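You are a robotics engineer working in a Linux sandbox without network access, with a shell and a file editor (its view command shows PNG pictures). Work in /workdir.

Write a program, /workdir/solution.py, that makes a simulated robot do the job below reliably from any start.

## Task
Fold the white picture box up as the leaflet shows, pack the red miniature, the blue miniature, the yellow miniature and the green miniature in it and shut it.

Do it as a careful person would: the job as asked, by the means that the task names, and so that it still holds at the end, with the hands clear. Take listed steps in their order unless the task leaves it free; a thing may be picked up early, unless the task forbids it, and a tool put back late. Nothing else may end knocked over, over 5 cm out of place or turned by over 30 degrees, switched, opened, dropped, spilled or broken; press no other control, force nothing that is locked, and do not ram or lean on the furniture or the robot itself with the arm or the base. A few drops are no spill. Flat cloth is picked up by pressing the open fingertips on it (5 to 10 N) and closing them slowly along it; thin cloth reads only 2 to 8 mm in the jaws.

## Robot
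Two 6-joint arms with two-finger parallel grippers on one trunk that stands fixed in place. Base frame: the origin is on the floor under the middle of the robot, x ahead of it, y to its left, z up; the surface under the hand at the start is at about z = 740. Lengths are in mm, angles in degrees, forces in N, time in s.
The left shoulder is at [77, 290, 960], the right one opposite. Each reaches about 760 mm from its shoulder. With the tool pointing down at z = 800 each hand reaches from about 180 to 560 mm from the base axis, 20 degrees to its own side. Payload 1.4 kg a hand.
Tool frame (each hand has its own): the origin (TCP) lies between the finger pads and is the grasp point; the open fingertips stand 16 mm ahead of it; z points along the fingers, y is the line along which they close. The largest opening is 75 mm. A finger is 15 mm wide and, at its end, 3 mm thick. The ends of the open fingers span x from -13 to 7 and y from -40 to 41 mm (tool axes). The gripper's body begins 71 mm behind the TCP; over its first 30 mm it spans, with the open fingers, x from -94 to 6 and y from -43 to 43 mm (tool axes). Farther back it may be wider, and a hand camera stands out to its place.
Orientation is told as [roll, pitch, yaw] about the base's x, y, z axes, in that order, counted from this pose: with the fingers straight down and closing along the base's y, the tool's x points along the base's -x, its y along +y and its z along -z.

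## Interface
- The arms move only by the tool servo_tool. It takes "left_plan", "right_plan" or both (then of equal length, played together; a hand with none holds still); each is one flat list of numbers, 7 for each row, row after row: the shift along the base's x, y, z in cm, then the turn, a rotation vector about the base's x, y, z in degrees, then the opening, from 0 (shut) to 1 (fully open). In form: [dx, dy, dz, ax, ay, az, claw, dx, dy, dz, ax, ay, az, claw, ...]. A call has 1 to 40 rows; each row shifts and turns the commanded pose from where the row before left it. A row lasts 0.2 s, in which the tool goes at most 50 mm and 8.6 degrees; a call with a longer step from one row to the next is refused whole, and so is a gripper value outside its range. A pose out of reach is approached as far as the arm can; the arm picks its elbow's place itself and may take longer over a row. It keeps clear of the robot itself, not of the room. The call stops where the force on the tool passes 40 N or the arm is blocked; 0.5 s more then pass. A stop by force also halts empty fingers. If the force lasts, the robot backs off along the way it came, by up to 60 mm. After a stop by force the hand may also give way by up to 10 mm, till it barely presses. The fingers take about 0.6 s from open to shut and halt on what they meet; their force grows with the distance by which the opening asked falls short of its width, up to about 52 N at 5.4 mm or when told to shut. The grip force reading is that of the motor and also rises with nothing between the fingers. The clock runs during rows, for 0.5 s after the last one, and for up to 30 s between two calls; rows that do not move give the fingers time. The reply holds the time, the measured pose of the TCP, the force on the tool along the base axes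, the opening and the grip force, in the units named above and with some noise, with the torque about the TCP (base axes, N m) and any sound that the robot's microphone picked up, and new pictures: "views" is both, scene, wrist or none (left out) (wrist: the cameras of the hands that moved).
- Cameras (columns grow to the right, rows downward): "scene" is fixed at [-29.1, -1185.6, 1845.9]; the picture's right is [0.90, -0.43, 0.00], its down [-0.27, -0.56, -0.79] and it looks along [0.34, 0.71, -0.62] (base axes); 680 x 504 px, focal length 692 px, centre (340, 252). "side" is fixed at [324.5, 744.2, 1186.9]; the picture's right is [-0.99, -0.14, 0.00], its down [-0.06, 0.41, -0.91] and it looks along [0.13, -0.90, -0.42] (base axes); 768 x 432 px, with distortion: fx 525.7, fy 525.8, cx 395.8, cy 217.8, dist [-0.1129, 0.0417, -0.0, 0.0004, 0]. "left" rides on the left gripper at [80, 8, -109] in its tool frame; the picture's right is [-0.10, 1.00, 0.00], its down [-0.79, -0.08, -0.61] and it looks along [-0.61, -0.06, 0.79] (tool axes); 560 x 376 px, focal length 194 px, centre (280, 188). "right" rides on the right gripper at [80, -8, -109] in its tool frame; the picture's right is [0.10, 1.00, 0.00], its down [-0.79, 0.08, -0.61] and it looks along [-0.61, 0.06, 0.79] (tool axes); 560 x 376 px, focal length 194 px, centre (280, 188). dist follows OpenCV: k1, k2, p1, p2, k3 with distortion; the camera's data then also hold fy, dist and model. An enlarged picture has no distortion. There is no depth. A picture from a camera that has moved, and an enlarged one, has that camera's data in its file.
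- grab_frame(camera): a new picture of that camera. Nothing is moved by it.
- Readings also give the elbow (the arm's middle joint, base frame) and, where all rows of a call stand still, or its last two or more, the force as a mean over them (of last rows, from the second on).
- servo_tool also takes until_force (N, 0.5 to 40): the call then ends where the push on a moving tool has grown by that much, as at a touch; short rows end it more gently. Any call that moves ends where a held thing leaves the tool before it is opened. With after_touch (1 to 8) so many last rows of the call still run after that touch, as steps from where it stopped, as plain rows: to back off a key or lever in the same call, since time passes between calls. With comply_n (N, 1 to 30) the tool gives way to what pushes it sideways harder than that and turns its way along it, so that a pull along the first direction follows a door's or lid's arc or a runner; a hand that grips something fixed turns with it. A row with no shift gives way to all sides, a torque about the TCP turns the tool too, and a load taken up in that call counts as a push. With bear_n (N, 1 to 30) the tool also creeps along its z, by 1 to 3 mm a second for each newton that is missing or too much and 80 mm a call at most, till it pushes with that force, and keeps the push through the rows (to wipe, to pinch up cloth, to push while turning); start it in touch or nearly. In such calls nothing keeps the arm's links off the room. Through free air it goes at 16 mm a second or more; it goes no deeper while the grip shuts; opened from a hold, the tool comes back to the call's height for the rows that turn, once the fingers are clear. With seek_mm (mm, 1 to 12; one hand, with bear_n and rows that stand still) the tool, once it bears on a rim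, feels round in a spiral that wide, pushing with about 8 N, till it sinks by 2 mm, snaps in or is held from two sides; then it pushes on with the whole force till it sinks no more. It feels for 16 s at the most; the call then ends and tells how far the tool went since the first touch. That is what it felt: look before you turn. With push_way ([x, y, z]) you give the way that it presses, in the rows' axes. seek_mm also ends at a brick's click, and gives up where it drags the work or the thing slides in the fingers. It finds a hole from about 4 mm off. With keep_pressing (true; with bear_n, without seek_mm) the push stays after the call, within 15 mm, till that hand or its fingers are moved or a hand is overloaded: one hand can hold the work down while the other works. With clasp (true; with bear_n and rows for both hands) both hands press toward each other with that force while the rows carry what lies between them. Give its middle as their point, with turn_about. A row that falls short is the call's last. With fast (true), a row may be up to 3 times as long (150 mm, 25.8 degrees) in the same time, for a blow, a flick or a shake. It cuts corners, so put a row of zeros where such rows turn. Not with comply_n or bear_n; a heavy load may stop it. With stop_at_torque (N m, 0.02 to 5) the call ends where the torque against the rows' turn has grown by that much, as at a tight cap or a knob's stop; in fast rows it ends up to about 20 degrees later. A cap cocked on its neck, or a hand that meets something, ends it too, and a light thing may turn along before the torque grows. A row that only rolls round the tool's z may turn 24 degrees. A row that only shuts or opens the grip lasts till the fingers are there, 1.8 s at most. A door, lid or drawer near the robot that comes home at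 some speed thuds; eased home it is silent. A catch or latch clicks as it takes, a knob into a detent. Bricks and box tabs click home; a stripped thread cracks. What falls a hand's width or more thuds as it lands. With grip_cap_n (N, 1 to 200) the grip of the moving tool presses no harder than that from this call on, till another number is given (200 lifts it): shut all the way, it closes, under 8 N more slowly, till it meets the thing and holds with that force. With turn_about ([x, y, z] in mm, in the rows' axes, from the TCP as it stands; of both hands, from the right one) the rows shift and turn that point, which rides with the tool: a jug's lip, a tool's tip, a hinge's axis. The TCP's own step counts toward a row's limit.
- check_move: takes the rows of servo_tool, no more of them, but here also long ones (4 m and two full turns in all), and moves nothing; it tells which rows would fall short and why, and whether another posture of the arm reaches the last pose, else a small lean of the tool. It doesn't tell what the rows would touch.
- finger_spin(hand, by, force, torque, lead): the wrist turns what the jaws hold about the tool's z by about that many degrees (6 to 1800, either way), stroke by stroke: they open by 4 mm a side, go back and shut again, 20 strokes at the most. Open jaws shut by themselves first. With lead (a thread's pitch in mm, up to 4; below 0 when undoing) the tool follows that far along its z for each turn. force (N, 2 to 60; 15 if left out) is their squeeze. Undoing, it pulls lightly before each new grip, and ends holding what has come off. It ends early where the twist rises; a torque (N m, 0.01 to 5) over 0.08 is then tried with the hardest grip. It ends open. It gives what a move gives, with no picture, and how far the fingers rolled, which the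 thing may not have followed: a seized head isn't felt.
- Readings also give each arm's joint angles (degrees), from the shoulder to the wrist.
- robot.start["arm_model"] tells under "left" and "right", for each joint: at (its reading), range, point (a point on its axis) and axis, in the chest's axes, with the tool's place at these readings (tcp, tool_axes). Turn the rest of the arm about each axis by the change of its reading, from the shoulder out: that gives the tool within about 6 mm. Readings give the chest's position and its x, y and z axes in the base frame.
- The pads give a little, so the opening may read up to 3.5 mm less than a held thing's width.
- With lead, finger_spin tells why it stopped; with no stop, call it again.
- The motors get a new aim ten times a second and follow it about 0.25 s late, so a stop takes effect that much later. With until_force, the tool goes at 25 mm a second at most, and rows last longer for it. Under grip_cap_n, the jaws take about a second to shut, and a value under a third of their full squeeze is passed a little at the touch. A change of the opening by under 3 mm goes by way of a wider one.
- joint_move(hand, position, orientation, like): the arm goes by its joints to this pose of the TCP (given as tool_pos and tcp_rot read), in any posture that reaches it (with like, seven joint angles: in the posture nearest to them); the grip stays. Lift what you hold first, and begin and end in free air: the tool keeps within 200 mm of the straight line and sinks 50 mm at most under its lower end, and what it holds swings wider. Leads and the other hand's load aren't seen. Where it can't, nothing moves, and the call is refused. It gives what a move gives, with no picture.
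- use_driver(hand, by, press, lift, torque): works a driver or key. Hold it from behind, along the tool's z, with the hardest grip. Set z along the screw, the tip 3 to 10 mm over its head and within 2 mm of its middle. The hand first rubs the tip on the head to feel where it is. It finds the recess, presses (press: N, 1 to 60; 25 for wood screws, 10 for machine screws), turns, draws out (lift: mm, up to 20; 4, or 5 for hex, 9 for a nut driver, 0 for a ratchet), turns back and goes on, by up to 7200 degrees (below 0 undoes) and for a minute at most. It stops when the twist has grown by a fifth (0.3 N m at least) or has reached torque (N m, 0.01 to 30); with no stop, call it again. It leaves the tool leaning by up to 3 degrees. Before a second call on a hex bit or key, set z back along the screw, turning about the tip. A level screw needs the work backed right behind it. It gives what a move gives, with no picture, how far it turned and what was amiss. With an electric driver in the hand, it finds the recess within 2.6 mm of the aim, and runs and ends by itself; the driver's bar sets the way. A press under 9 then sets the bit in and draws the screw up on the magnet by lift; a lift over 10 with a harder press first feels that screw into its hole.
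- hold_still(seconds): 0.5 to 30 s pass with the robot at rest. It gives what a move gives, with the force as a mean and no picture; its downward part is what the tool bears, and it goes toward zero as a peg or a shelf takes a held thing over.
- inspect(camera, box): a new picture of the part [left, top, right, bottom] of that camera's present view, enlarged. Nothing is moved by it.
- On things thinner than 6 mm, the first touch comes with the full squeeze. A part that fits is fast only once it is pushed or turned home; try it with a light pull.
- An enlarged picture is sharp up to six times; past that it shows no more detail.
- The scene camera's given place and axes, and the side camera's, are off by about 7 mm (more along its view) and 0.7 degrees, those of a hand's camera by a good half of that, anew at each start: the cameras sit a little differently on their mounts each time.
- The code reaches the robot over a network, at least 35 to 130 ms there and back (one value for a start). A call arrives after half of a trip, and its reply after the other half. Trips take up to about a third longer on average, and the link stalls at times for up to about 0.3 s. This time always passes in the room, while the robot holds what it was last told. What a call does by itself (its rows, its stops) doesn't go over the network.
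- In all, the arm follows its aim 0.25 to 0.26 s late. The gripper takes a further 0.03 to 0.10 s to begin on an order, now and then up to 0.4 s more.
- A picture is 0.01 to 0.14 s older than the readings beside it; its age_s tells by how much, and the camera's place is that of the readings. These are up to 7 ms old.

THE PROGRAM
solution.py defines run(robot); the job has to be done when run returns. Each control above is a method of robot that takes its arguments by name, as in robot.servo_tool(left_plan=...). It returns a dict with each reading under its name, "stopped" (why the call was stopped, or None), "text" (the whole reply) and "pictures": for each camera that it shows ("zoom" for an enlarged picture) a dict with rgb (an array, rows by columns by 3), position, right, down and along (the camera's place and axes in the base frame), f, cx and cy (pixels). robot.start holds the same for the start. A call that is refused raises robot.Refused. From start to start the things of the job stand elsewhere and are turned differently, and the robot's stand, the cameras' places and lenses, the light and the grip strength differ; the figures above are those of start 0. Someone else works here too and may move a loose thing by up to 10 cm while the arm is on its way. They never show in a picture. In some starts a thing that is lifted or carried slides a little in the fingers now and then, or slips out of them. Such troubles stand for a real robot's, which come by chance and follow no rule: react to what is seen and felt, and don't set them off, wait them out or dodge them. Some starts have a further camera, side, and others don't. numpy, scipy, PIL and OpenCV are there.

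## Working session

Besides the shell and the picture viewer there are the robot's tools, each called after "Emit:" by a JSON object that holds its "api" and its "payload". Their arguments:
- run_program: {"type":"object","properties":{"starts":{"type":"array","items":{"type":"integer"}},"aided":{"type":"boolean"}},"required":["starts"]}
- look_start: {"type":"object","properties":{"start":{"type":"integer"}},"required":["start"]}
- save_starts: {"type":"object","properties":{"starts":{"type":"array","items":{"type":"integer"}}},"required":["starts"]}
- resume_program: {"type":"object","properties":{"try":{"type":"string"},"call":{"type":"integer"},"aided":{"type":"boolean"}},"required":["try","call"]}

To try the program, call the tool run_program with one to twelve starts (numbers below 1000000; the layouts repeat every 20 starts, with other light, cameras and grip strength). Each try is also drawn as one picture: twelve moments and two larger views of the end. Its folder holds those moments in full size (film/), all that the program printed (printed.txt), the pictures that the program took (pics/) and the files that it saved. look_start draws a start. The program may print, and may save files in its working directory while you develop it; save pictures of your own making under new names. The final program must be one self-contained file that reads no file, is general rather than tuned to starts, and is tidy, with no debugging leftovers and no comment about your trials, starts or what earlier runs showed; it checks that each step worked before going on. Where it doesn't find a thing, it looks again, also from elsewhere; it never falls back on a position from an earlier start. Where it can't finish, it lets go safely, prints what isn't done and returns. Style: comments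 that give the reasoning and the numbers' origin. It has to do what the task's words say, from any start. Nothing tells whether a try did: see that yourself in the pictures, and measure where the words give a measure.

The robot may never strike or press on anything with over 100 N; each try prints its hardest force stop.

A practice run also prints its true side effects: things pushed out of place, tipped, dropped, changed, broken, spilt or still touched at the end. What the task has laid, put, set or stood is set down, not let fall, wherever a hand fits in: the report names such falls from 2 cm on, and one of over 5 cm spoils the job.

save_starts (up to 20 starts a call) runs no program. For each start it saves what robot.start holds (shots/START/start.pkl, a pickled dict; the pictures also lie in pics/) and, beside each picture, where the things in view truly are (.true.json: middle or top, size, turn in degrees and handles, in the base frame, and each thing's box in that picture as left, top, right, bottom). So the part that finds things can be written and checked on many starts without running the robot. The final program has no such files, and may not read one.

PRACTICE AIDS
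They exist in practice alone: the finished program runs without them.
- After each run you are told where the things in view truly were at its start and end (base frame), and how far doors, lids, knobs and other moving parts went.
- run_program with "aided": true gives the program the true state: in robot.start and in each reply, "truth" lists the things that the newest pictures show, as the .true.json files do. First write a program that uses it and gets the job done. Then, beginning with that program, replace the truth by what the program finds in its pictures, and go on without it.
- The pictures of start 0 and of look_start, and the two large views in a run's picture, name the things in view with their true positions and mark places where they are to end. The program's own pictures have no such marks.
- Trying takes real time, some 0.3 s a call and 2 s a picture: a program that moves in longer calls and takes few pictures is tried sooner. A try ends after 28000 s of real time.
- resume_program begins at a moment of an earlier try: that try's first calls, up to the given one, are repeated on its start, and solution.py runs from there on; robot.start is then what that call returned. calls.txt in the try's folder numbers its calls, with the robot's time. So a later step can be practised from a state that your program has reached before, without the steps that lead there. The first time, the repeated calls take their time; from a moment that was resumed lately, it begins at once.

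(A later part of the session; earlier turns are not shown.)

Emit:
{"api": "resume_program", "payload": {"try": "039_start4", "call": 9, "aided": true}}

```text
start 4: the program ran to its end; ended at 204 s after 145 calls; force stops 0; side effects: none; picture: runs/044_start4/film.png
truly, at the start (base frame, mm): white picture box middle [328.0, 4.0, 741.0], turned 170.0 degrees; red miniature middle [573.0, -113.0, 754.0], turned 85.0 degrees; white picture box inside top [327.0, 3.0, 743.0], turned 170.0 degrees; blue miniature middle [585.0, -31.0, 754.0], turned 80.0 degrees; yellow miniature middle [596.0, 50.0, 754.0], turned 83.0 degrees; green miniature middle [607.0, 131.0, 754.0], turned 79.0 degrees; white picture box back wall middle [308.0, -110.0, 741.0], turned to -0.0 degrees (shut 90.0, open 0.0); white picture box inner wall middle [355.0, 164.0, 741.0], turned to 0.0 degrees (shut 90.0, open 0.0); white picture box wall top middle [351.0, 142.0, 741.0], turned to 0.0 degrees (shut 90.0, open 0.0); white picture box front wall middle [347.0, 119.0, 741.0], turned to -0.0 degrees (shut 90.0, open 0.0); white picture box left back ear middle [417.0, -128.0, 741.0], turned to 0.0 degrees (shut 90.0, open 0.0); white picture box lid middle [289.0, -220.0, 741.0], turned to 0.0 degrees (shut 90.0, open 0.0); white picture box right back ear middle [199.0, -91.0, 741.0], turned to 0.0 degrees (shut 90.0, open 0.0); white picture box right front ear middle [238.0, 139.0, 741.0], turned to 0.0 degrees (shut 90.0, open 0.0); white picture box left front ear middle [457.0, 101.0, 741.0], turned to 0.0 degrees (shut 90.0, open 0.0); white picture box left lid wing middle [389.0, -239.0, 741.0], turned to 0.0 degrees (shut 90.0, open 0.0)
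truly, at the end (base frame, mm): white picture box middle [353.0, -6.0, 741.0], turned -179.0 degrees; red miniature middle [573.0, -113.0, 754.0], turned 85.0 degrees; white picture box inside top [353.0, -8.0, 743.0], turned -179.0 degrees; blue miniature middle [585.0, -31.0, 754.0], turned 80.0 degrees; yellow miniature middle [596.0, 50.0, 754.0], turned 83.0 degrees; green miniature middle [607.0, 131.0, 754.0], turned 79.0 degrees; white picture box left side middle [463.0, -4.0, 747.0], turned to 15.5 degrees (shut 90.0, open 0.0); white picture box left front ear middle [461.0, 114.0, 747.0], turned to 0.0 degrees (shut 90.0, open 0.0); white picture box front wall middle [350.0, 110.0, 742.0], turned to 0.0 degrees (shut 90.0, open 0.0); drying board middle [590.0, 9.0, 743.0], turned 82.0 degrees; white picture box left back ear middle [466.0, -119.0, 747.0], turned to 0.2 degrees (shut 90.0, open 0.0); white picture box wall top middle [350.0, 133.0, 742.0], turned to -0.0 degrees (shut 90.0, open 0.0); white picture box lid flap middle [361.0, -340.0, 742.0], turned to 0.0 degrees (shut 90.0, open 0.0); white picture box inner wall middle [349.0, 155.0, 742.0], turned to -0.0 degrees (shut 90.0, open 0.0); white picture box back wall middle [356.0, -122.0, 741.0], turned to 0.0 degrees (shut 90.0, open 0.0); white picture box lid middle [358.0, -233.0, 741.0], turned to -0.0 degrees (shut 90.0, open 0.0)
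truly, parts that move: white picture box back wall turns from 90 (shut) to 0 (open) degrees: -0 at the start, -0.1 to 0.3 on the way, 0 at the end; white picture box inner wall turns from 90 (shut) to 0 (open) degrees: 0 at the start, 0 to 0 on the way, -0 at the end; white picture box wall top turns from 90 (shut) to 0 (open) degrees: 0 at the start, 0 to 0 on the way, -0 at the end; white picture box front wall turns from 90 (shut) to 0 (open) degrees: -0 at the start, -0 to 0.1 on the way, 0 at the end; white picture box left back ear turns from 90 (shut) to 0 (open) degrees: 0 at the start, 0 to 0.3 on the way, 0.2 at the end; white picture box lid turns from 90 (shut) to 0 (open) degrees: 0 at the start, -0.2 to 0.1 on the way, -0 at the end; white picture box right back ear turns from 90 (shut) to 0 (open) degrees: 0 at the start, 0 to 0 on the way, 0 at the end; white picture box right front ear turns from 90 (shut) to 0 (open) degrees: 0 at the start, 0 to 0 on the way, 0 at the end
```

```bash
cd /workdir && ./lg 4
```

```text
== fold_far_side #9
  jump (8.8 -4.1 2.7)
v001 #17 lr 560/683 (351 -2 741 3) off (-3 6 2) 
v003 #20 lr 423/529 (351 -2 741 3) off (-3 6 2) 
    side+=1 o63.8/63.6 g0 e (-1 0 -5) push (0 0 -20) F (4 -1 17)
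    side+=1 o60.0/60.1 g0 e (-3 0 -5) push (0 0 -18) F (4 -2 15)
    side+=1 o55.2/55.5 g0 e (-4 0 -5) push (0 0 -16) F (3 -1 11)
    side+=1 o49.9/49.9 g0 e (-5 0 -5) push (0 0 -14) F (4 -1 8)
    side+=1 o43.4/43.9 g0 e (-4 -0 -6) push (0 0 -13) F (3 -2 11)
v004 #42 l 273/325 (352 -1 741 2) off (-2 6 1) 
v006 #45 lr 413/520 (352 -1 741 3) off (-2 6 2) 
    side+=2 o56.4/56.3 g0 e (5 0 -4) push (0 0 -20) F (4 -2 14)
    side+=2 o52.3/53.0 g0 e (3 -0 -4) push (0 0 -18) F (4 -2 13)
    side+=2 o48.0/48.3 g0 e (3 -0 -5) push (0 0 -16) F (4 -1 8)
    side+=2 o42.7/43.4 g0 e (0 0 -5) push (0 0 -13) F (4 -2 7)
    side+=2 o37.0/37.5 g0 e (-1 0 -5) push (0 0 -11) F (4 -1 8)
v007 #70 l 276/329 (350 0 741 3) off (-2 6 2) side+=2
v009 #73 lr 415/523 (350 0 741 3) off (-2 6 2) 
    side+=2 o63.4/63.6 g0 e (-2 2 -4) push (0 0 -20) F (3 -2 17)
    side+=2 o59.3/59.7 g0 e (-4 2 -5) push (0 0 -18) F (2 -1 14)
    side+=2 o54.0/54.8 g0 e (-5 2 -5) push (0 0 -16) F (3 -1 12)
    side+=2 o48.0/48.7 g0 e (-5 1 -6) push (0 0 -14) F (4 -2 11)
    side+=2 o41.0/42.0 g0 e (-6 1 -6) push (0 0 -13) F (2 0 11)
v010 #95 l 281/334 (351 0 741 3) off (-2 6 2) 
v012 #98 lr 418/527 (351 0 741 3) off (-2 6 2) 
    side+=20 o67.4/66.0 g9 e (-3 1 -5) push (0 0 -20) F (4 -0 18)
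    side+=31 o64.8/63.6 g5 e (-3 1 -4) push (0 0 -18) F (5 0 15)
    side+=10 o60.0/60.2 g0 e (-4 1 -5) push (0 0 -17) F (3 -0 14)
    side+=10 o54.0/54.6 g0 e (-5 1 -5) push (0 0 -15) F (2 -2 10)
    side+=10 o47.8/47.9 g0 e (-4 1 -5) push (0 0 -13) F (1 -1 13)
v013 #120 l 271/327 (351 1 741 3) off (-3 7 2) side+=10
v014 #122 l 200/206 (351 1 741 3) off (-3 7 2) 
    side+=23 o65.0/64.2 g7 e (-1 -0 -5) push (0 0 -20) F (4 -2 18)
    side+=11 o61.4/61.2 g0 e (-2 -1 -5) push (0 0 -18) F (3 -2 16)
    side+=11 o56.4/56.9 g0 e (-3 -1 -4) push (0 0 -17) F (1 -0 14)
    side+=11 o50.6/51.1 g0 e (-3 -1 -5) push (0 0 -15) F (2 -2 13)
    side+=11 o43.9/44.7 g0 e (-3 -1 -5) push (0 0 -13) F (2 -2 10)
v015 #137 l 250/256 (351 2 741 3) off (-3 8 2) 
v016 #139 l 199/206 (351 1 741 3) off (-3 7 2) 
    side+=24 o65.0/63.2 g8 e (-0 -1 -5) push (0 0 -20) F (4 -1 17)
    side+=34 o62.6/61.2 g5 e (-1 -2 -4) push (0 0 -19) F (6 -2 15)
    side+=40 o60.0/58.1 g4 e (1 -2 -4) push (0 0 -17) F (4 -2 15)
    side+=16 o54.0/54.8 g0 e (-1 -2 -3) push (0 0 -15) F (2 -1 12)
    side+=16 o47.3/48.2 g0 e (-1 -2 -4) push (0 0 -13) F (4 -1 11)
v017 #154 l 252/257 (350 1 741 3) off (-3 7 2) side+=16
CRASH Trouble('the side+ does not stay up') [('run', 925), ('fold_far_side', 811), ('crease', 807)]
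== end #154
```

```bash
cd /workdir && wc -l src/*.py && cat mk lg last
```

```text
  233 src/arm.py
  154 src/box.py
   74 src/dev.py
   60 src/dev_old.py
   56 src/e_ear.py
   55 src/e_fold.py
   95 src/e_ratchet.py
  147 src/eye.py
  320 src/job.py
   69 src/lib0.py
 1263 total
#!/bin/bash
# ./mk START [RUN CKPT [steps...]]   builds the dev solution (optionally resuming) and dry-runs it
cd /workdir; S=$1; R=None; T='[]'
if [ -n "$2" ]; then D=$(ls -d runs/$2*_start$S | tail -1); R="'/workdir/$D/ck_$3.pkl'"; C=$3; shift 3; T=$(python3 -c "import sys;print(sys.argv[1:])" "$@"); [ "$T" = '[]' ] && T="STEPS[STEPS.index('$C'):]"
python3 -c "import pickle;print('resume try','$(basename $D)','call',pickle.load(open($R,'rb'))['n'])"; fi
(cat src/arm.py src/box.py src/eye.py src/job.py src/dev.py; [ -f src/x.py ] && cat src/x.py; echo "RESUME=$R; TODO=$T") > solution.py
python3 dry.py $((S%20)) 2>&1 | tail -4; grep -v '^   [ a-z+=0-9-]* o[0-9]' /tmp/dry/log.txt | tail -8
#!/bin/bash
cd /workdir; cut -c1-190 $(./last $1)/log.txt | tail -n ${2:-200}
#!/bin/bash
ls -d /workdir/runs/*_start$1 | tail -1
```

```bash
cd /workdir && cat src/arm.py src/job.py
```

```text
import numpy as np
import cv2
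from scipy.spatial.transform import Rotation

DOWN = np.diag([-1.0, 1.0, -1.0])
JOINTS = [0, 1, 3, 4, 5, 6]
FRICTION = np.array([0.26, 0.68, 0.48, 0.47, 0.41, 0.35])
SAG = np.array([0.04, -0.40, 0.20, -0.08, -0.06, 0.09])
BACKLASH = np.array([0.15, 0.06, 0.04, 0.06, 0.05, 0.03])
STIFFNESS = np.array([80.0, 80.0, 80.0, 10.0, 10.0, 10.0])
FINGER_BALLS = [(0, 2, 10, 6), (-8, 4, -10, 12), (-13, 10, -42, 19), (-50, 8, -50, 19), (-13, 10, -78, 20),
                (-75, 10, -78, 20)]
HAND_BALLS = [(-45, 0, -85, 34), (-45, 0, -115, 34), (0, 0, -125, 12), (25, 0, -125, 12), (50, 0, -125, 12),
              (85, 0, -118, 22)]
SPAN = 75.0
SHUT_TIP = np.array([0.0, 0.0, 16.0])


def vec(*v):
    return np.array(v, float)


def turn(*degrees):
    return cv2.Rodrigues(np.radians(np.array(degrees, float).ravel()))[0]


def turn_of(R):
    return np.degrees(cv2.Rodrigues(R)[0].ravel())


def gap(a, b):
    return (np.linalg.norm(a[:, None, :3] - b[:, :3], axis=2) - a[:, 3:] - b[:, 3]).min()


class Unreachable(Exception):
    pass


class Chain:
    def __init__(self, model, chest):
        self.at = np.array(model['at'])[JOINTS]
        self.points = np.array(model['point'])[JOINTS] + chest
        axes = np.array(model['axis'])[JOINTS]
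        self.axes = axes / np.linalg.norm(axes, axis=1)[:, None]
        self.limits = np.array(model['range'])[JOINTS]
        self.tcp = np.array(model['tcp']) + chest
        self.tool = Rotation.from_matrix(np.array(model['tool_axes']).T).as_matrix()
        self.wrist = self.tool.T @ (self.points[4] - self.tcp)

    def frames(self, q):
        R, t = np.eye(3), np.zeros(3)
        axes, points = np.empty((6, 3)), np.empty((6, 3))
        for i in range(6):
            axes[i], points[i] = R @ self.axes[i], R @ self.points[i] + t
            R = R @ turn(self.axes[i] * (q[i] - self.at[i]))
            t = points[i] - R @ self.points[i]
        return R @ self.tcp + t, R @ self.tool, axes, points

    def pose(self, q):
        return self.frames(q)[:2]

    def solve(self, p, R, q):
        q = np.array(q, float)
        for _ in range(40):
            now, Rnow, axes, points = self.frames(q)
            miss = np.r_[p - now, np.radians(turn_of(R @ Rnow.T)) * 200]
            if np.abs(miss).max() < 0.02:
                return q
            J = np.vstack([np.cross(axes, now - points).T, axes.T * 200])
            step = np.degrees(np.linalg.solve(J.T @ J + 25 * np.eye(6), J.T @ miss))
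            q += step * min(1.0, 25 / np.abs(step).max())
        raise Unreachable('no posture for %s' % np.round(p))

    def inverse(self, p, R):
        wrist = p + R @ self.wrist
        away = wrist - self.points[0]
        home = self.tcp + self.tool @ self.wrist - self.points[0]
        bearing = np.degrees(np.arctan2(away[1], away[0]) - np.arctan2(home[1], home[0]))
        q = vec(self.at[0] + bearing * np.sign(self.axes[0][2]), 30, 70, 60, 90, 0)
        _, R0, axes, _ = self.frames(q)
        q[5] = np.clip(turn_of(R @ R0.T) @ axes[5], -118, 118)
        q = self.solve(p, R, q)
        q[5] = (q[5] + 180) % 360 - 180
        if self.room(q) < 2:
            raise Unreachable('joints %s' % np.round(q))
        return q

    def balls(self, q, opening):
        p, R, _, joints = self.frames(q)
        hand = [(x, side * (opening / 2 + y), z, r) for side in (1, -1) for x, y, z, r in FINGER_BALLS] + HAND_BALLS
        hand = np.array(hand, float)
        hand[:, :3] = hand[:, :3] @ R.T + p
        arm = [[*joints[4], 47], [*joints[3], 55]]
        arm += [[*(joints[3] + (joints[2] - joints[3]) * s), 38] for s in np.linspace(0.2, 1, 6)]
        return np.vstack([hand, arm])

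    def room(self, q):
        return min((q - self.limits[:, 0]).min(), (self.limits[:, 1] - q).min())


class Arm:
    def __init__(self, rig, name):
        self.rig, self.name = rig, name
        self.chain = Chain(rig.reply['arm_model'][name], np.array(rig.reply['chest position']))
        self.claw = min(SPAN, rig.reply[name + '_opening'])
        self.error = lambda q: np.zeros(6)
        self.slip = np.zeros(6)
        self.resync()

    def reading(self):
        r = self.rig.reply
        R = Rotation.from_euler('xyz', r[self.name + '_tcp_rot'], degrees=True).as_matrix() @ DOWN
        return np.array(r[self.name + '_tool_pos']), R

    def joints(self):
        return self.chain.solve(*self.reading(), np.array(self.rig.reply[self.name + '_joint angles'])[JOINTS])

    def true(self, q):
        return q + self.error(q) - BACKLASH * self.slip

    def pose(self):
        return self.chain.pose(self.true(self.joints()))

    def goal(self):
        return self.chain.pose(self.true(self.q))

    def resync(self):
        self.command = self.reading()
        self.q = self.joints()
        self.push = np.zeros(3)
        self.rows = []

    def at(self, point=SHUT_TIP):
        p, R = self.pose()
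        return p + R @ point

    def opening(self):
        return self.rig.reply[self.name + '_opening']

    def settle(self):
        p, R = self.chain.pose(self.joints())
        wanted, Rwanted = self.chain.pose(self.q)
        self.command = self.command[0] + p - wanted, self.command[1] @ Rwanted.T @ R
        return self

    def lack(self, point):
        p, R, axes, points = self.chain.frames(self.joints())
        wanted, Rwanted = self.chain.pose(self.q)
        J = np.cross(axes, p + R @ point - points).T
        give = J / STIFFNESS @ J.T / 1000 + np.eye(3)
        return np.linalg.solve(give, wanted + Rwanted @ point - p - R @ point)

    def grip(self):
        return self.rig.reply[self.name + '_grasp_force']

    def add(self, p, R, point, push, claw):
        before = self.true(self.q)
        wanted = self.chain.solve(p, R, before)
        self.slip = np.clip(self.slip + (wanted - before) / 0.12, -1, 1)
        q = self.q + wanted - before
        q += wanted - self.true(q)
        _, _, axes, points = self.chain.frames(q)
        torque = np.cross(axes, p + R @ point - points) @ push / 1000
        aim = q + SAG + FRICTION * self.slip + np.degrees(torque / STIFFNESS)
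        if self.chain.room(aim) < 0.5:
            raise Unreachable('%s joints %s' % (self.name, np.round(aim)))
        cp, cR = self.chain.pose(aim)
        shift, swing = cp - self.command[0], turn_of(cR @ self.command[1].T)
        n = int(max(np.linalg.norm(shift) / 48, np.linalg.norm(swing) / 8.4)) + 1
        self.rows += [[*(shift / 10 / n), *(swing / n), np.clip(claw / SPAN, 0, 1)]] * n
        self.command, self.q, self.push, self.claw = (cp, cR), q, push, claw

    def to(self, place=None, R=None, point=SHUT_TIP, push=(0, 0, 0), claw=None, step=30.0, gradually=False):
        p0, R0 = self.goal()
        start = p0 + R0 @ point
        place = start if place is None else np.asarray(place, float)
        R = R0 if R is None else R
        swing = turn_of(R @ R0.T)
        push0, push = self.push, np.asarray(push, float)
        claw0, claw = self.claw, self.claw if claw is None else claw
        n = int(max(np.linalg.norm(place - start) / step, np.linalg.norm(swing) / min(7.0, step),
                    np.linalg.norm(push - push0) / 4)) + 1
        for s in np.arange(1, n + 1) / n:
            Rs = turn(swing * s) @ R0
            self.add(start + (place - start) * s - Rs @ point, Rs, point, push0 + (push - push0) * s,
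                     claw0 + (claw - claw0) * s if gradually else claw)
        return self

    def posture(self, place, R, point=SHUT_TIP):
        p = np.asarray(place, float) - R @ point
        return self.chain.inverse(p, R)

    def swing(self, place, R, point=SHUT_TIP, claw=None):
        q0, q1 = self.true(self.q), self.posture(place, R, point)
        reach = np.linalg.norm(np.asarray(place) - R @ point - self.goal()[0])
        n = int(max(np.abs(q1 - q0).max() / 5.0, reach / 35)) + 1
        for s in np.arange(1, n + 1) / n:
            self.add(*self.chain.pose(q0 + (q1 - q0) * s), point, np.zeros(3), self.claw if claw is None else claw)
        return self

    def wait(self, rows, claw=None):
        self.claw = self.claw if claw is None else claw
        self.rows += [[0, 0, 0, 0, 0, 0, np.clip(self.claw / SPAN, 0, 1)]] * rows
        return self

    def go(self, **options):
        return self.rig.go(**options)


class Rig:
    def __init__(self, robot):
        self.robot, self.reply = robot, robot.start
        self.left, self.right = Arm(self, 'left'), Arm(self, 'right')

    def go(self, **options):
        arms = [a for a in (self.left, self.right) if a.rows]
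        n = max([len(a.rows) for a in arms], default=0)
        for a in arms:
            a.wait(n - len(a.rows))
        for first in range(0, n, 40):
            plans = {a.name + '_plan': [float(v) for row in a.rows[first:first + 40] for v in row] for a in arms}
            self.reply = self.robot.servo_tool(**plans, **options)
            self.note(arms)
            if self.reply['stopped']:
                for a in arms:
                    a.resync()
                return False
        for a in arms:
            a.rows = []
        return True

    def note(self, arms):
        pass


UP = vec(0, 0, 1)
CLEAR = 75.0
HEEL = vec(6, 0, 16)
REACH = {'side': 39.0, 'wing': 30.5, 'flap': 32.6, 'inner': 36.4}


class Trouble(Exception):
    pass


def sin(degrees):
    return np.sin(np.radians(degrees))


def cos(degrees):
    return np.cos(np.radians(degrees))


def sprung(angle):
    return max(0.0, 0.6 * (angle - 15))


class Pinch:
    def __init__(self, job, arm, name, along, lean):
        self.job, self.arm, self.name = job, arm, name
        i = BLANK.names.index(name)
        self.axis = BLANK.axis[i]
        self.out = np.cross(UP, self.axis)
        self.reach = REACH[name.rstrip('+-')]
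        self.hinge = BLANK.pivot[i] + np.abs(self.axis) * along + UP * CARD / 2
        own = 1 if arm.name == 'left' else -1
        self.upright = turn(-own * lean, 0, 0) @ turn(0, 0, -own * 90) @ DOWN if self.out[0] else turn(0, -lean, 0) @ DOWN
        self.corner = -6 * np.sign(np.round(self.upright[2, 0], 3))
        self.inward = -np.sign(self.upright[:, 1] @ self.out)

    def R(self, roll):
        return self.job.heading() @ turn(self.axis * roll) @ self.upright

    def anchor(self, opening):
        return vec(self.corner, self.inward * opening / 2, 16)

    def spot(self, inset, height=0.0):
        return self.job.place(*(self.hinge - self.out * inset + UP * height))

    def hover(self, inset, opening, roll, height):
        self.inset, self.opening, self.wide, self.roll = inset, opening, opening, roll
        self.job.travel(self.arm, self.spot(inset, height), self.R(roll), self.anchor(opening), opening)

    def land(self, force, both=False):
        point = self.anchor(self.opening)
        self.arm.settle().to(self.spot(self.inset, 10), self.R(self.roll), point, step=8)
        self.arm.to(self.spot(self.inset), point=point, step=3)
        self.arm.to(point=self.anchor(0) if both else point, push=-UP * force)

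    def bite(self, force):
        for k in range(5):
            self.arm.wait(1, claw=self.arm.opening() - (6.5 if k == 0 else 3.5)).go()
            if self.arm.grip() > force:
                break
        self.opening = self.arm.opening()

    def tilt(self, roll, force, step):
        self.roll = roll
        self.arm.to(R=self.R(roll), point=self.anchor(self.opening), push=-UP * force, step=step)

    def leave(self):
        self.arm.to(point=self.anchor(self.opening), claw=self.wide, step=3)
        self.arm.to(self.spot(self.inset, 5), self.R(3), self.anchor(self.wide), step=7)
        self.job.rise(self.arm)
        self.arm.go()


class Job:
    def __init__(self, robot):
        self.robot, self.rig = robot, Rig(robot)
        self.left, self.right = self.rig.left, self.rig.right
        self.eye = Tracker(self.rig)
        self.box = self.eye.box
        self.work_x = 345.0

    def heading(self):
        return turn(0, 0, self.box[3])

    def place(self, *point):
        return self.box[:3] + self.heading() @ vec(*point)

    def angle(self, name):
        return self.eye.angles[BLANK.names.index(name)]

    def on(self, name, point, **angles):
        bent = [angles.get(n, a) for n, a in zip(BLANK.names, self.eye.angles)]
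        R, t = BLANK.frames(self.box, bent)
        i = BLANK.names.index(name)
        return t[i] + R[i] @ vec(*point)

    def look(self, *arms, widest=7):
        shots = [self.eye.take(a, self.robot.grab_frame(camera=a.name)['pictures'][a.name]) for a in arms]
        self.eye.loosen(3, 1.5)
        self.eye.fit(shots, widest)

    def rise(self, arm, height=CLEAR):
        p, R = arm.goal()
        tip = p + R @ SHUT_TIP
        if tip[2] < TABLE + height - 3:
            arm.to(vec(*tip[:2], TABLE + height), step=20)

    def travel(self, arm, place, R, point=SHUT_TIP, claw=None):
        p, R0 = arm.goal()
        if np.linalg.norm((p + R0 @ point - place)[:2]) > 25 or np.linalg.norm(turn_of(R @ R0.T)) > 60:
            self.rise(arm)
            arm.swing(vec(*place[:2], max(place[2], TABLE + CLEAR)), R, point, claw)
        return arm.to(place, R, point, claw=claw, step=15)

    def park(self, arm):
        own = 1 if arm is self.left else -1
        self.travel(arm, vec(330, own * 330, TABLE + 170), DOWN, claw=SPAN)

    def calibrate(self):
        pictures = {self.left: [], self.right: []}
        views = ((40, 150, 150, -20, 0, -20), (90, 130, 110, -10, -20, -75), (60, 130, 100, -35, 0, 30))
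        for k, (ahead, aside, height, roll, pitch, yaw) in enumerate(views):
            for arm, own in ((self.left, 1), (self.right, -1)):
                place = vec(max(self.box[0] + ahead, 340), np.clip(self.box[1] - 60, -60, 60) + own * aside, TABLE + height)
                arm.swing(place, turn(roll * own, pitch, 0) @ turn(0, 0, yaw * own) @ DOWN, claw=SPAN)
            self.rig.go()
            for arm, picture in zip(pictures, self.look(self.left, self.right, widest=14 if k == 0 else 7)):
                pictures[arm].append(picture)
        for arm in pictures:
            self.eye.see_fingers(arm, pictures[arm])

    def stance(self, arm, lean, yaw):
        own = 1 if arm is self.left else -1
        return self.heading() @ turn(-own * lean, 0, 0) @ turn(0, 0, -own * yaw) @ DOWN

    def press(self, spots, force, lean=15, opening=SPAN, square=True):
        for arm, spot in spots.items():
            R = self.stance(arm, lean, 90)
            self.travel(arm, self.place(*spot, 16), R if square else self.heading().T @ R, HEEL, opening)
        self.rig.go()
        for arm, spot in spots.items():
            arm.settle().to(self.place(*spot, CARD), point=HEEL, step=3).to(point=HEEL, push=-UP * force)
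        self.rig.go()

    def lift(self, arm):
        arm.to(step=3)
        self.rise(arm)

    def drag(self, goal):
        spots = {}
        for arm, y in ((self.left, 86), (self.right, -142)):
            spots[arm] = (-82 if self.place(-82, y, 0)[0] > 240 else 82, y)
        self.press(spots, 13, lean=18, opening=0, square=False)
        start = {arm: self.place(*spot, CARD) for arm, spot in spots.items()}
        ways = {arm: (goal[:3] + (*spot, CARD) - start[arm]) * 1.1 for arm, spot in spots.items()}
        extra = {arm: ways[arm] / max(4, np.linalg.norm(ways[arm])) * 6.5 for arm in spots}
        legs = int(max(np.linalg.norm(way) for way in ways.values()) / 60) + 1
        for share in [*(np.arange(1, legs + 1) / legs), 1, 1]:
            for arm in spots:
                arm.to(start[arm] + ways[arm] * share, point=HEEL, push=extra[arm] - UP * 13, step=10)
            self.rig.go()
            for arm in spots:
                extra[arm] = np.clip(extra[arm] + arm.lack(HEEL) * (1, 1, 0), -12, 12)
        for arm in spots:
            arm.to(point=HEEL, push=-UP * 13)
            self.lift(arm)
            arm.wait(1, claw=SPAN)
        self.rig.go()
        self.box[:] = goal
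        self.eye.loosen(8, 3)
        self.look(self.left, self.right, widest=14)

    def carry(self, goal):
        self.park(self.right)
        arm, hand = self.left, Pinch(self, self.left, 'side+', 0, 15)
        def wall(height):
            return self.on('side+', (91.5 + height, 0, CARD / 2))
        self.travel(arm, wall(55), hand.R(self.angle('side+') - 90), claw=36).go()
        self.look(arm)
        arm.settle().to(wall(14), hand.R(self.angle('side+') - 90), step=8).wait(1, claw=0).go()
        self.box[:] = goal
        arm.to(wall(14), hand.R(self.angle('side+') - 90), step=12).wait(1, claw=30)
        self.rise(arm)
        arm.wait(1, claw=SPAN).go()
        self.eye.loosen(5, 2)
        self.look(arm, widest=10)

    def slide(self, y):
        goal = vec(self.work_x, y, self.box[2], 0)
        for _ in range(6):
            if (np.abs(goal - self.box) < (8, 25, 9, 4)).all():
                return
            self.carry(goal) if self.angle('side+') > 65 else self.drag(goal)
        raise Trouble('the blank does not slide into place')

    def lever(self, main, helper=None):
        start = self.angle(main.name)
        inset = min(30.0, SPAN - 5 - main.reach * cos(start))
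        main.hover(inset, inset + main.reach * cos(start) + 5, 0, main.reach * sin(start) + 22)
        hands = [main]
        if helper:
            helper.hover(15, 15 + helper.reach + 4, -3, 22)
            hands.append(helper)
        self.rig.go()
        self.look(*[h.arm for h in hands])
        main.land(22)
        if helper:
            helper.land(24, both=True)
        self.rig.go()
        if helper:
            helper.bite(8.5)
            helper.tilt(2.5, 24, 1.1)
            self.rig.go()
            start = 7.0
        main.bite(10)
        if helper:
            main.tilt(2, 22, 1.1)
            self.rig.go()
            helper.leave()
        reach, arm = main.reach, main.arm
        inset = main.opening - reach * cos(start)
        bite = reach * sin(start) - CARD / 2
        for angle in np.linspace(start, 72, 6)[1:]:
            run, rise = inset + reach * cos(angle), reach * sin(angle) - CARD / 2
            roll = np.degrees(np.arctan2(rise, run) - np.arcsin(bite / np.hypot(run, rise)))
            span = np.sqrt(run ** 2 + rise ** 2 - bite ** 2)
            order = min(arm.claw, arm.opening() - 1.8) + span - main.opening
            main.opening = span
            force = 22 - roll / 4
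            if not arm.to(main.spot(main.inset), main.R(roll), main.anchor(span), -UP * force, order, 2, True).go():
                break
            self.note(main.name)
        main.leave()
        self.eye.expect(12, **{main.name: sprung(70)})

    def overfold(self, hand):
        start, arm = self.angle(hand.name), hand.arm
        inset = 22 if start < 55 else 12
        opening = inset + hand.reach * cos(start) + 8
        hand.hover(inset, opening, 0, hand.reach * sin(start) + 15)
        self.rig.go()
        self.look(arm)
        hand.land(10)
        arm.wait(1, claw=opening - 8).go()
        for roll, share in ((10, 0.78), (18, 0.6), (25, 0.4), (30, 0.2), (35, 0), (44, 0), (51, 0)):
            span = max(CARD, opening * share)
            arm.to(hand.spot(min(inset, span)), hand.R(roll), hand.anchor(span), -UP * 8, opening * share, 3, True)
            self.rig.go(); self.note(hand.name)
        self.rig.reply = self.robot.hold_still(seconds=15)
        self.note(hand.name)
        arm.to(hand.spot(CARD), hand.R(20), hand.anchor(CARD), -UP * 4, step=4).go()
        arm.to(hand.spot(10, 2), hand.R(5), hand.anchor(30), claw=30, step=5)
        self.rise(arm)
        self.rig.go()
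        self.eye.expect(8, **{hand.name: 80})

    def crease(self, name, middle, apart, leans):
        for _ in range(6):
            angle = self.angle(name)
            if angle > 74:
                return
            if angle < 4:
                self.lever(Pinch(self, self.left, name, middle + apart, leans[0]),
                           Pinch(self, self.right, name, middle - apart, leans[1]))
                self.park(self.right)
            elif angle < 26:
                self.lever(Pinch(self, self.left, name, middle + 30, 10))
            else:
                self.overfold(Pinch(self, self.left, name, middle + 30, 20))
            self.rig.go()
            self.look(self.left, widest=10)
        raise Trouble('the %s does not stay up' % name)

    def fold_far_side(self):
        self.slide(0)
        self.crease('side+', 0, 72, (20, 22))

    def fold_near_side(self):
        self.slide(0)
        self.crease('side-', 0, 72, (20, 22))

    def sweep(self, arm, name):
        i = BLANK.names.index(name)
        side, end = np.sign(BLANK.outline[i][0, 0]), np.sign(BLANK.pivot[i, 1])
        R = self.stance(arm, 0, -55)
        if side > 0:
            R = turn(0, -10, 0) @ R
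        def spot(angle, height=0):
            return self.on(name, (side * 106, end * 126, -7), **{name: angle}) + UP * height
        start = self.angle(name) - 30
        self.travel(arm, spot(start, 45), R, claw=0).go()
        self.look(arm)
        arm.settle().to(spot(start), step=8)
        for angle in np.arange(start + 12, 148, 12):
            arm.to(spot(angle), step=8)
        arm.to(spot(148)).wait(10).go()
        self.note(name, arm)
        arm.to(spot(110), step=8).to(spot(70), step=8).to(spot(70, 50), step=15).go()
        self.eye.expect(10, **{name: 78})
        self.look(arm)

    def fold_ears(self):
        self.slide(0)
        for arm, holder, y, pair in ((self.left, self.right, -150, 'ear'), (self.right, self.left, 140, 'heel')):
            self.park(arm)
            self.press({holder: (0, y)}, 20)
            for name in (pair + '+', pair + '-'):
                for _ in range(3):
                    if self.angle(name) < 65:
                        self.sweep(arm, name)
            self.lift(holder)
            self.rise(arm)
            self.rig.go()

    def note(self, name, arm=None):
        pass


STEPS = ['calibrate', 'fold_far_side', 'fold_near_side', 'fold_ears']
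```

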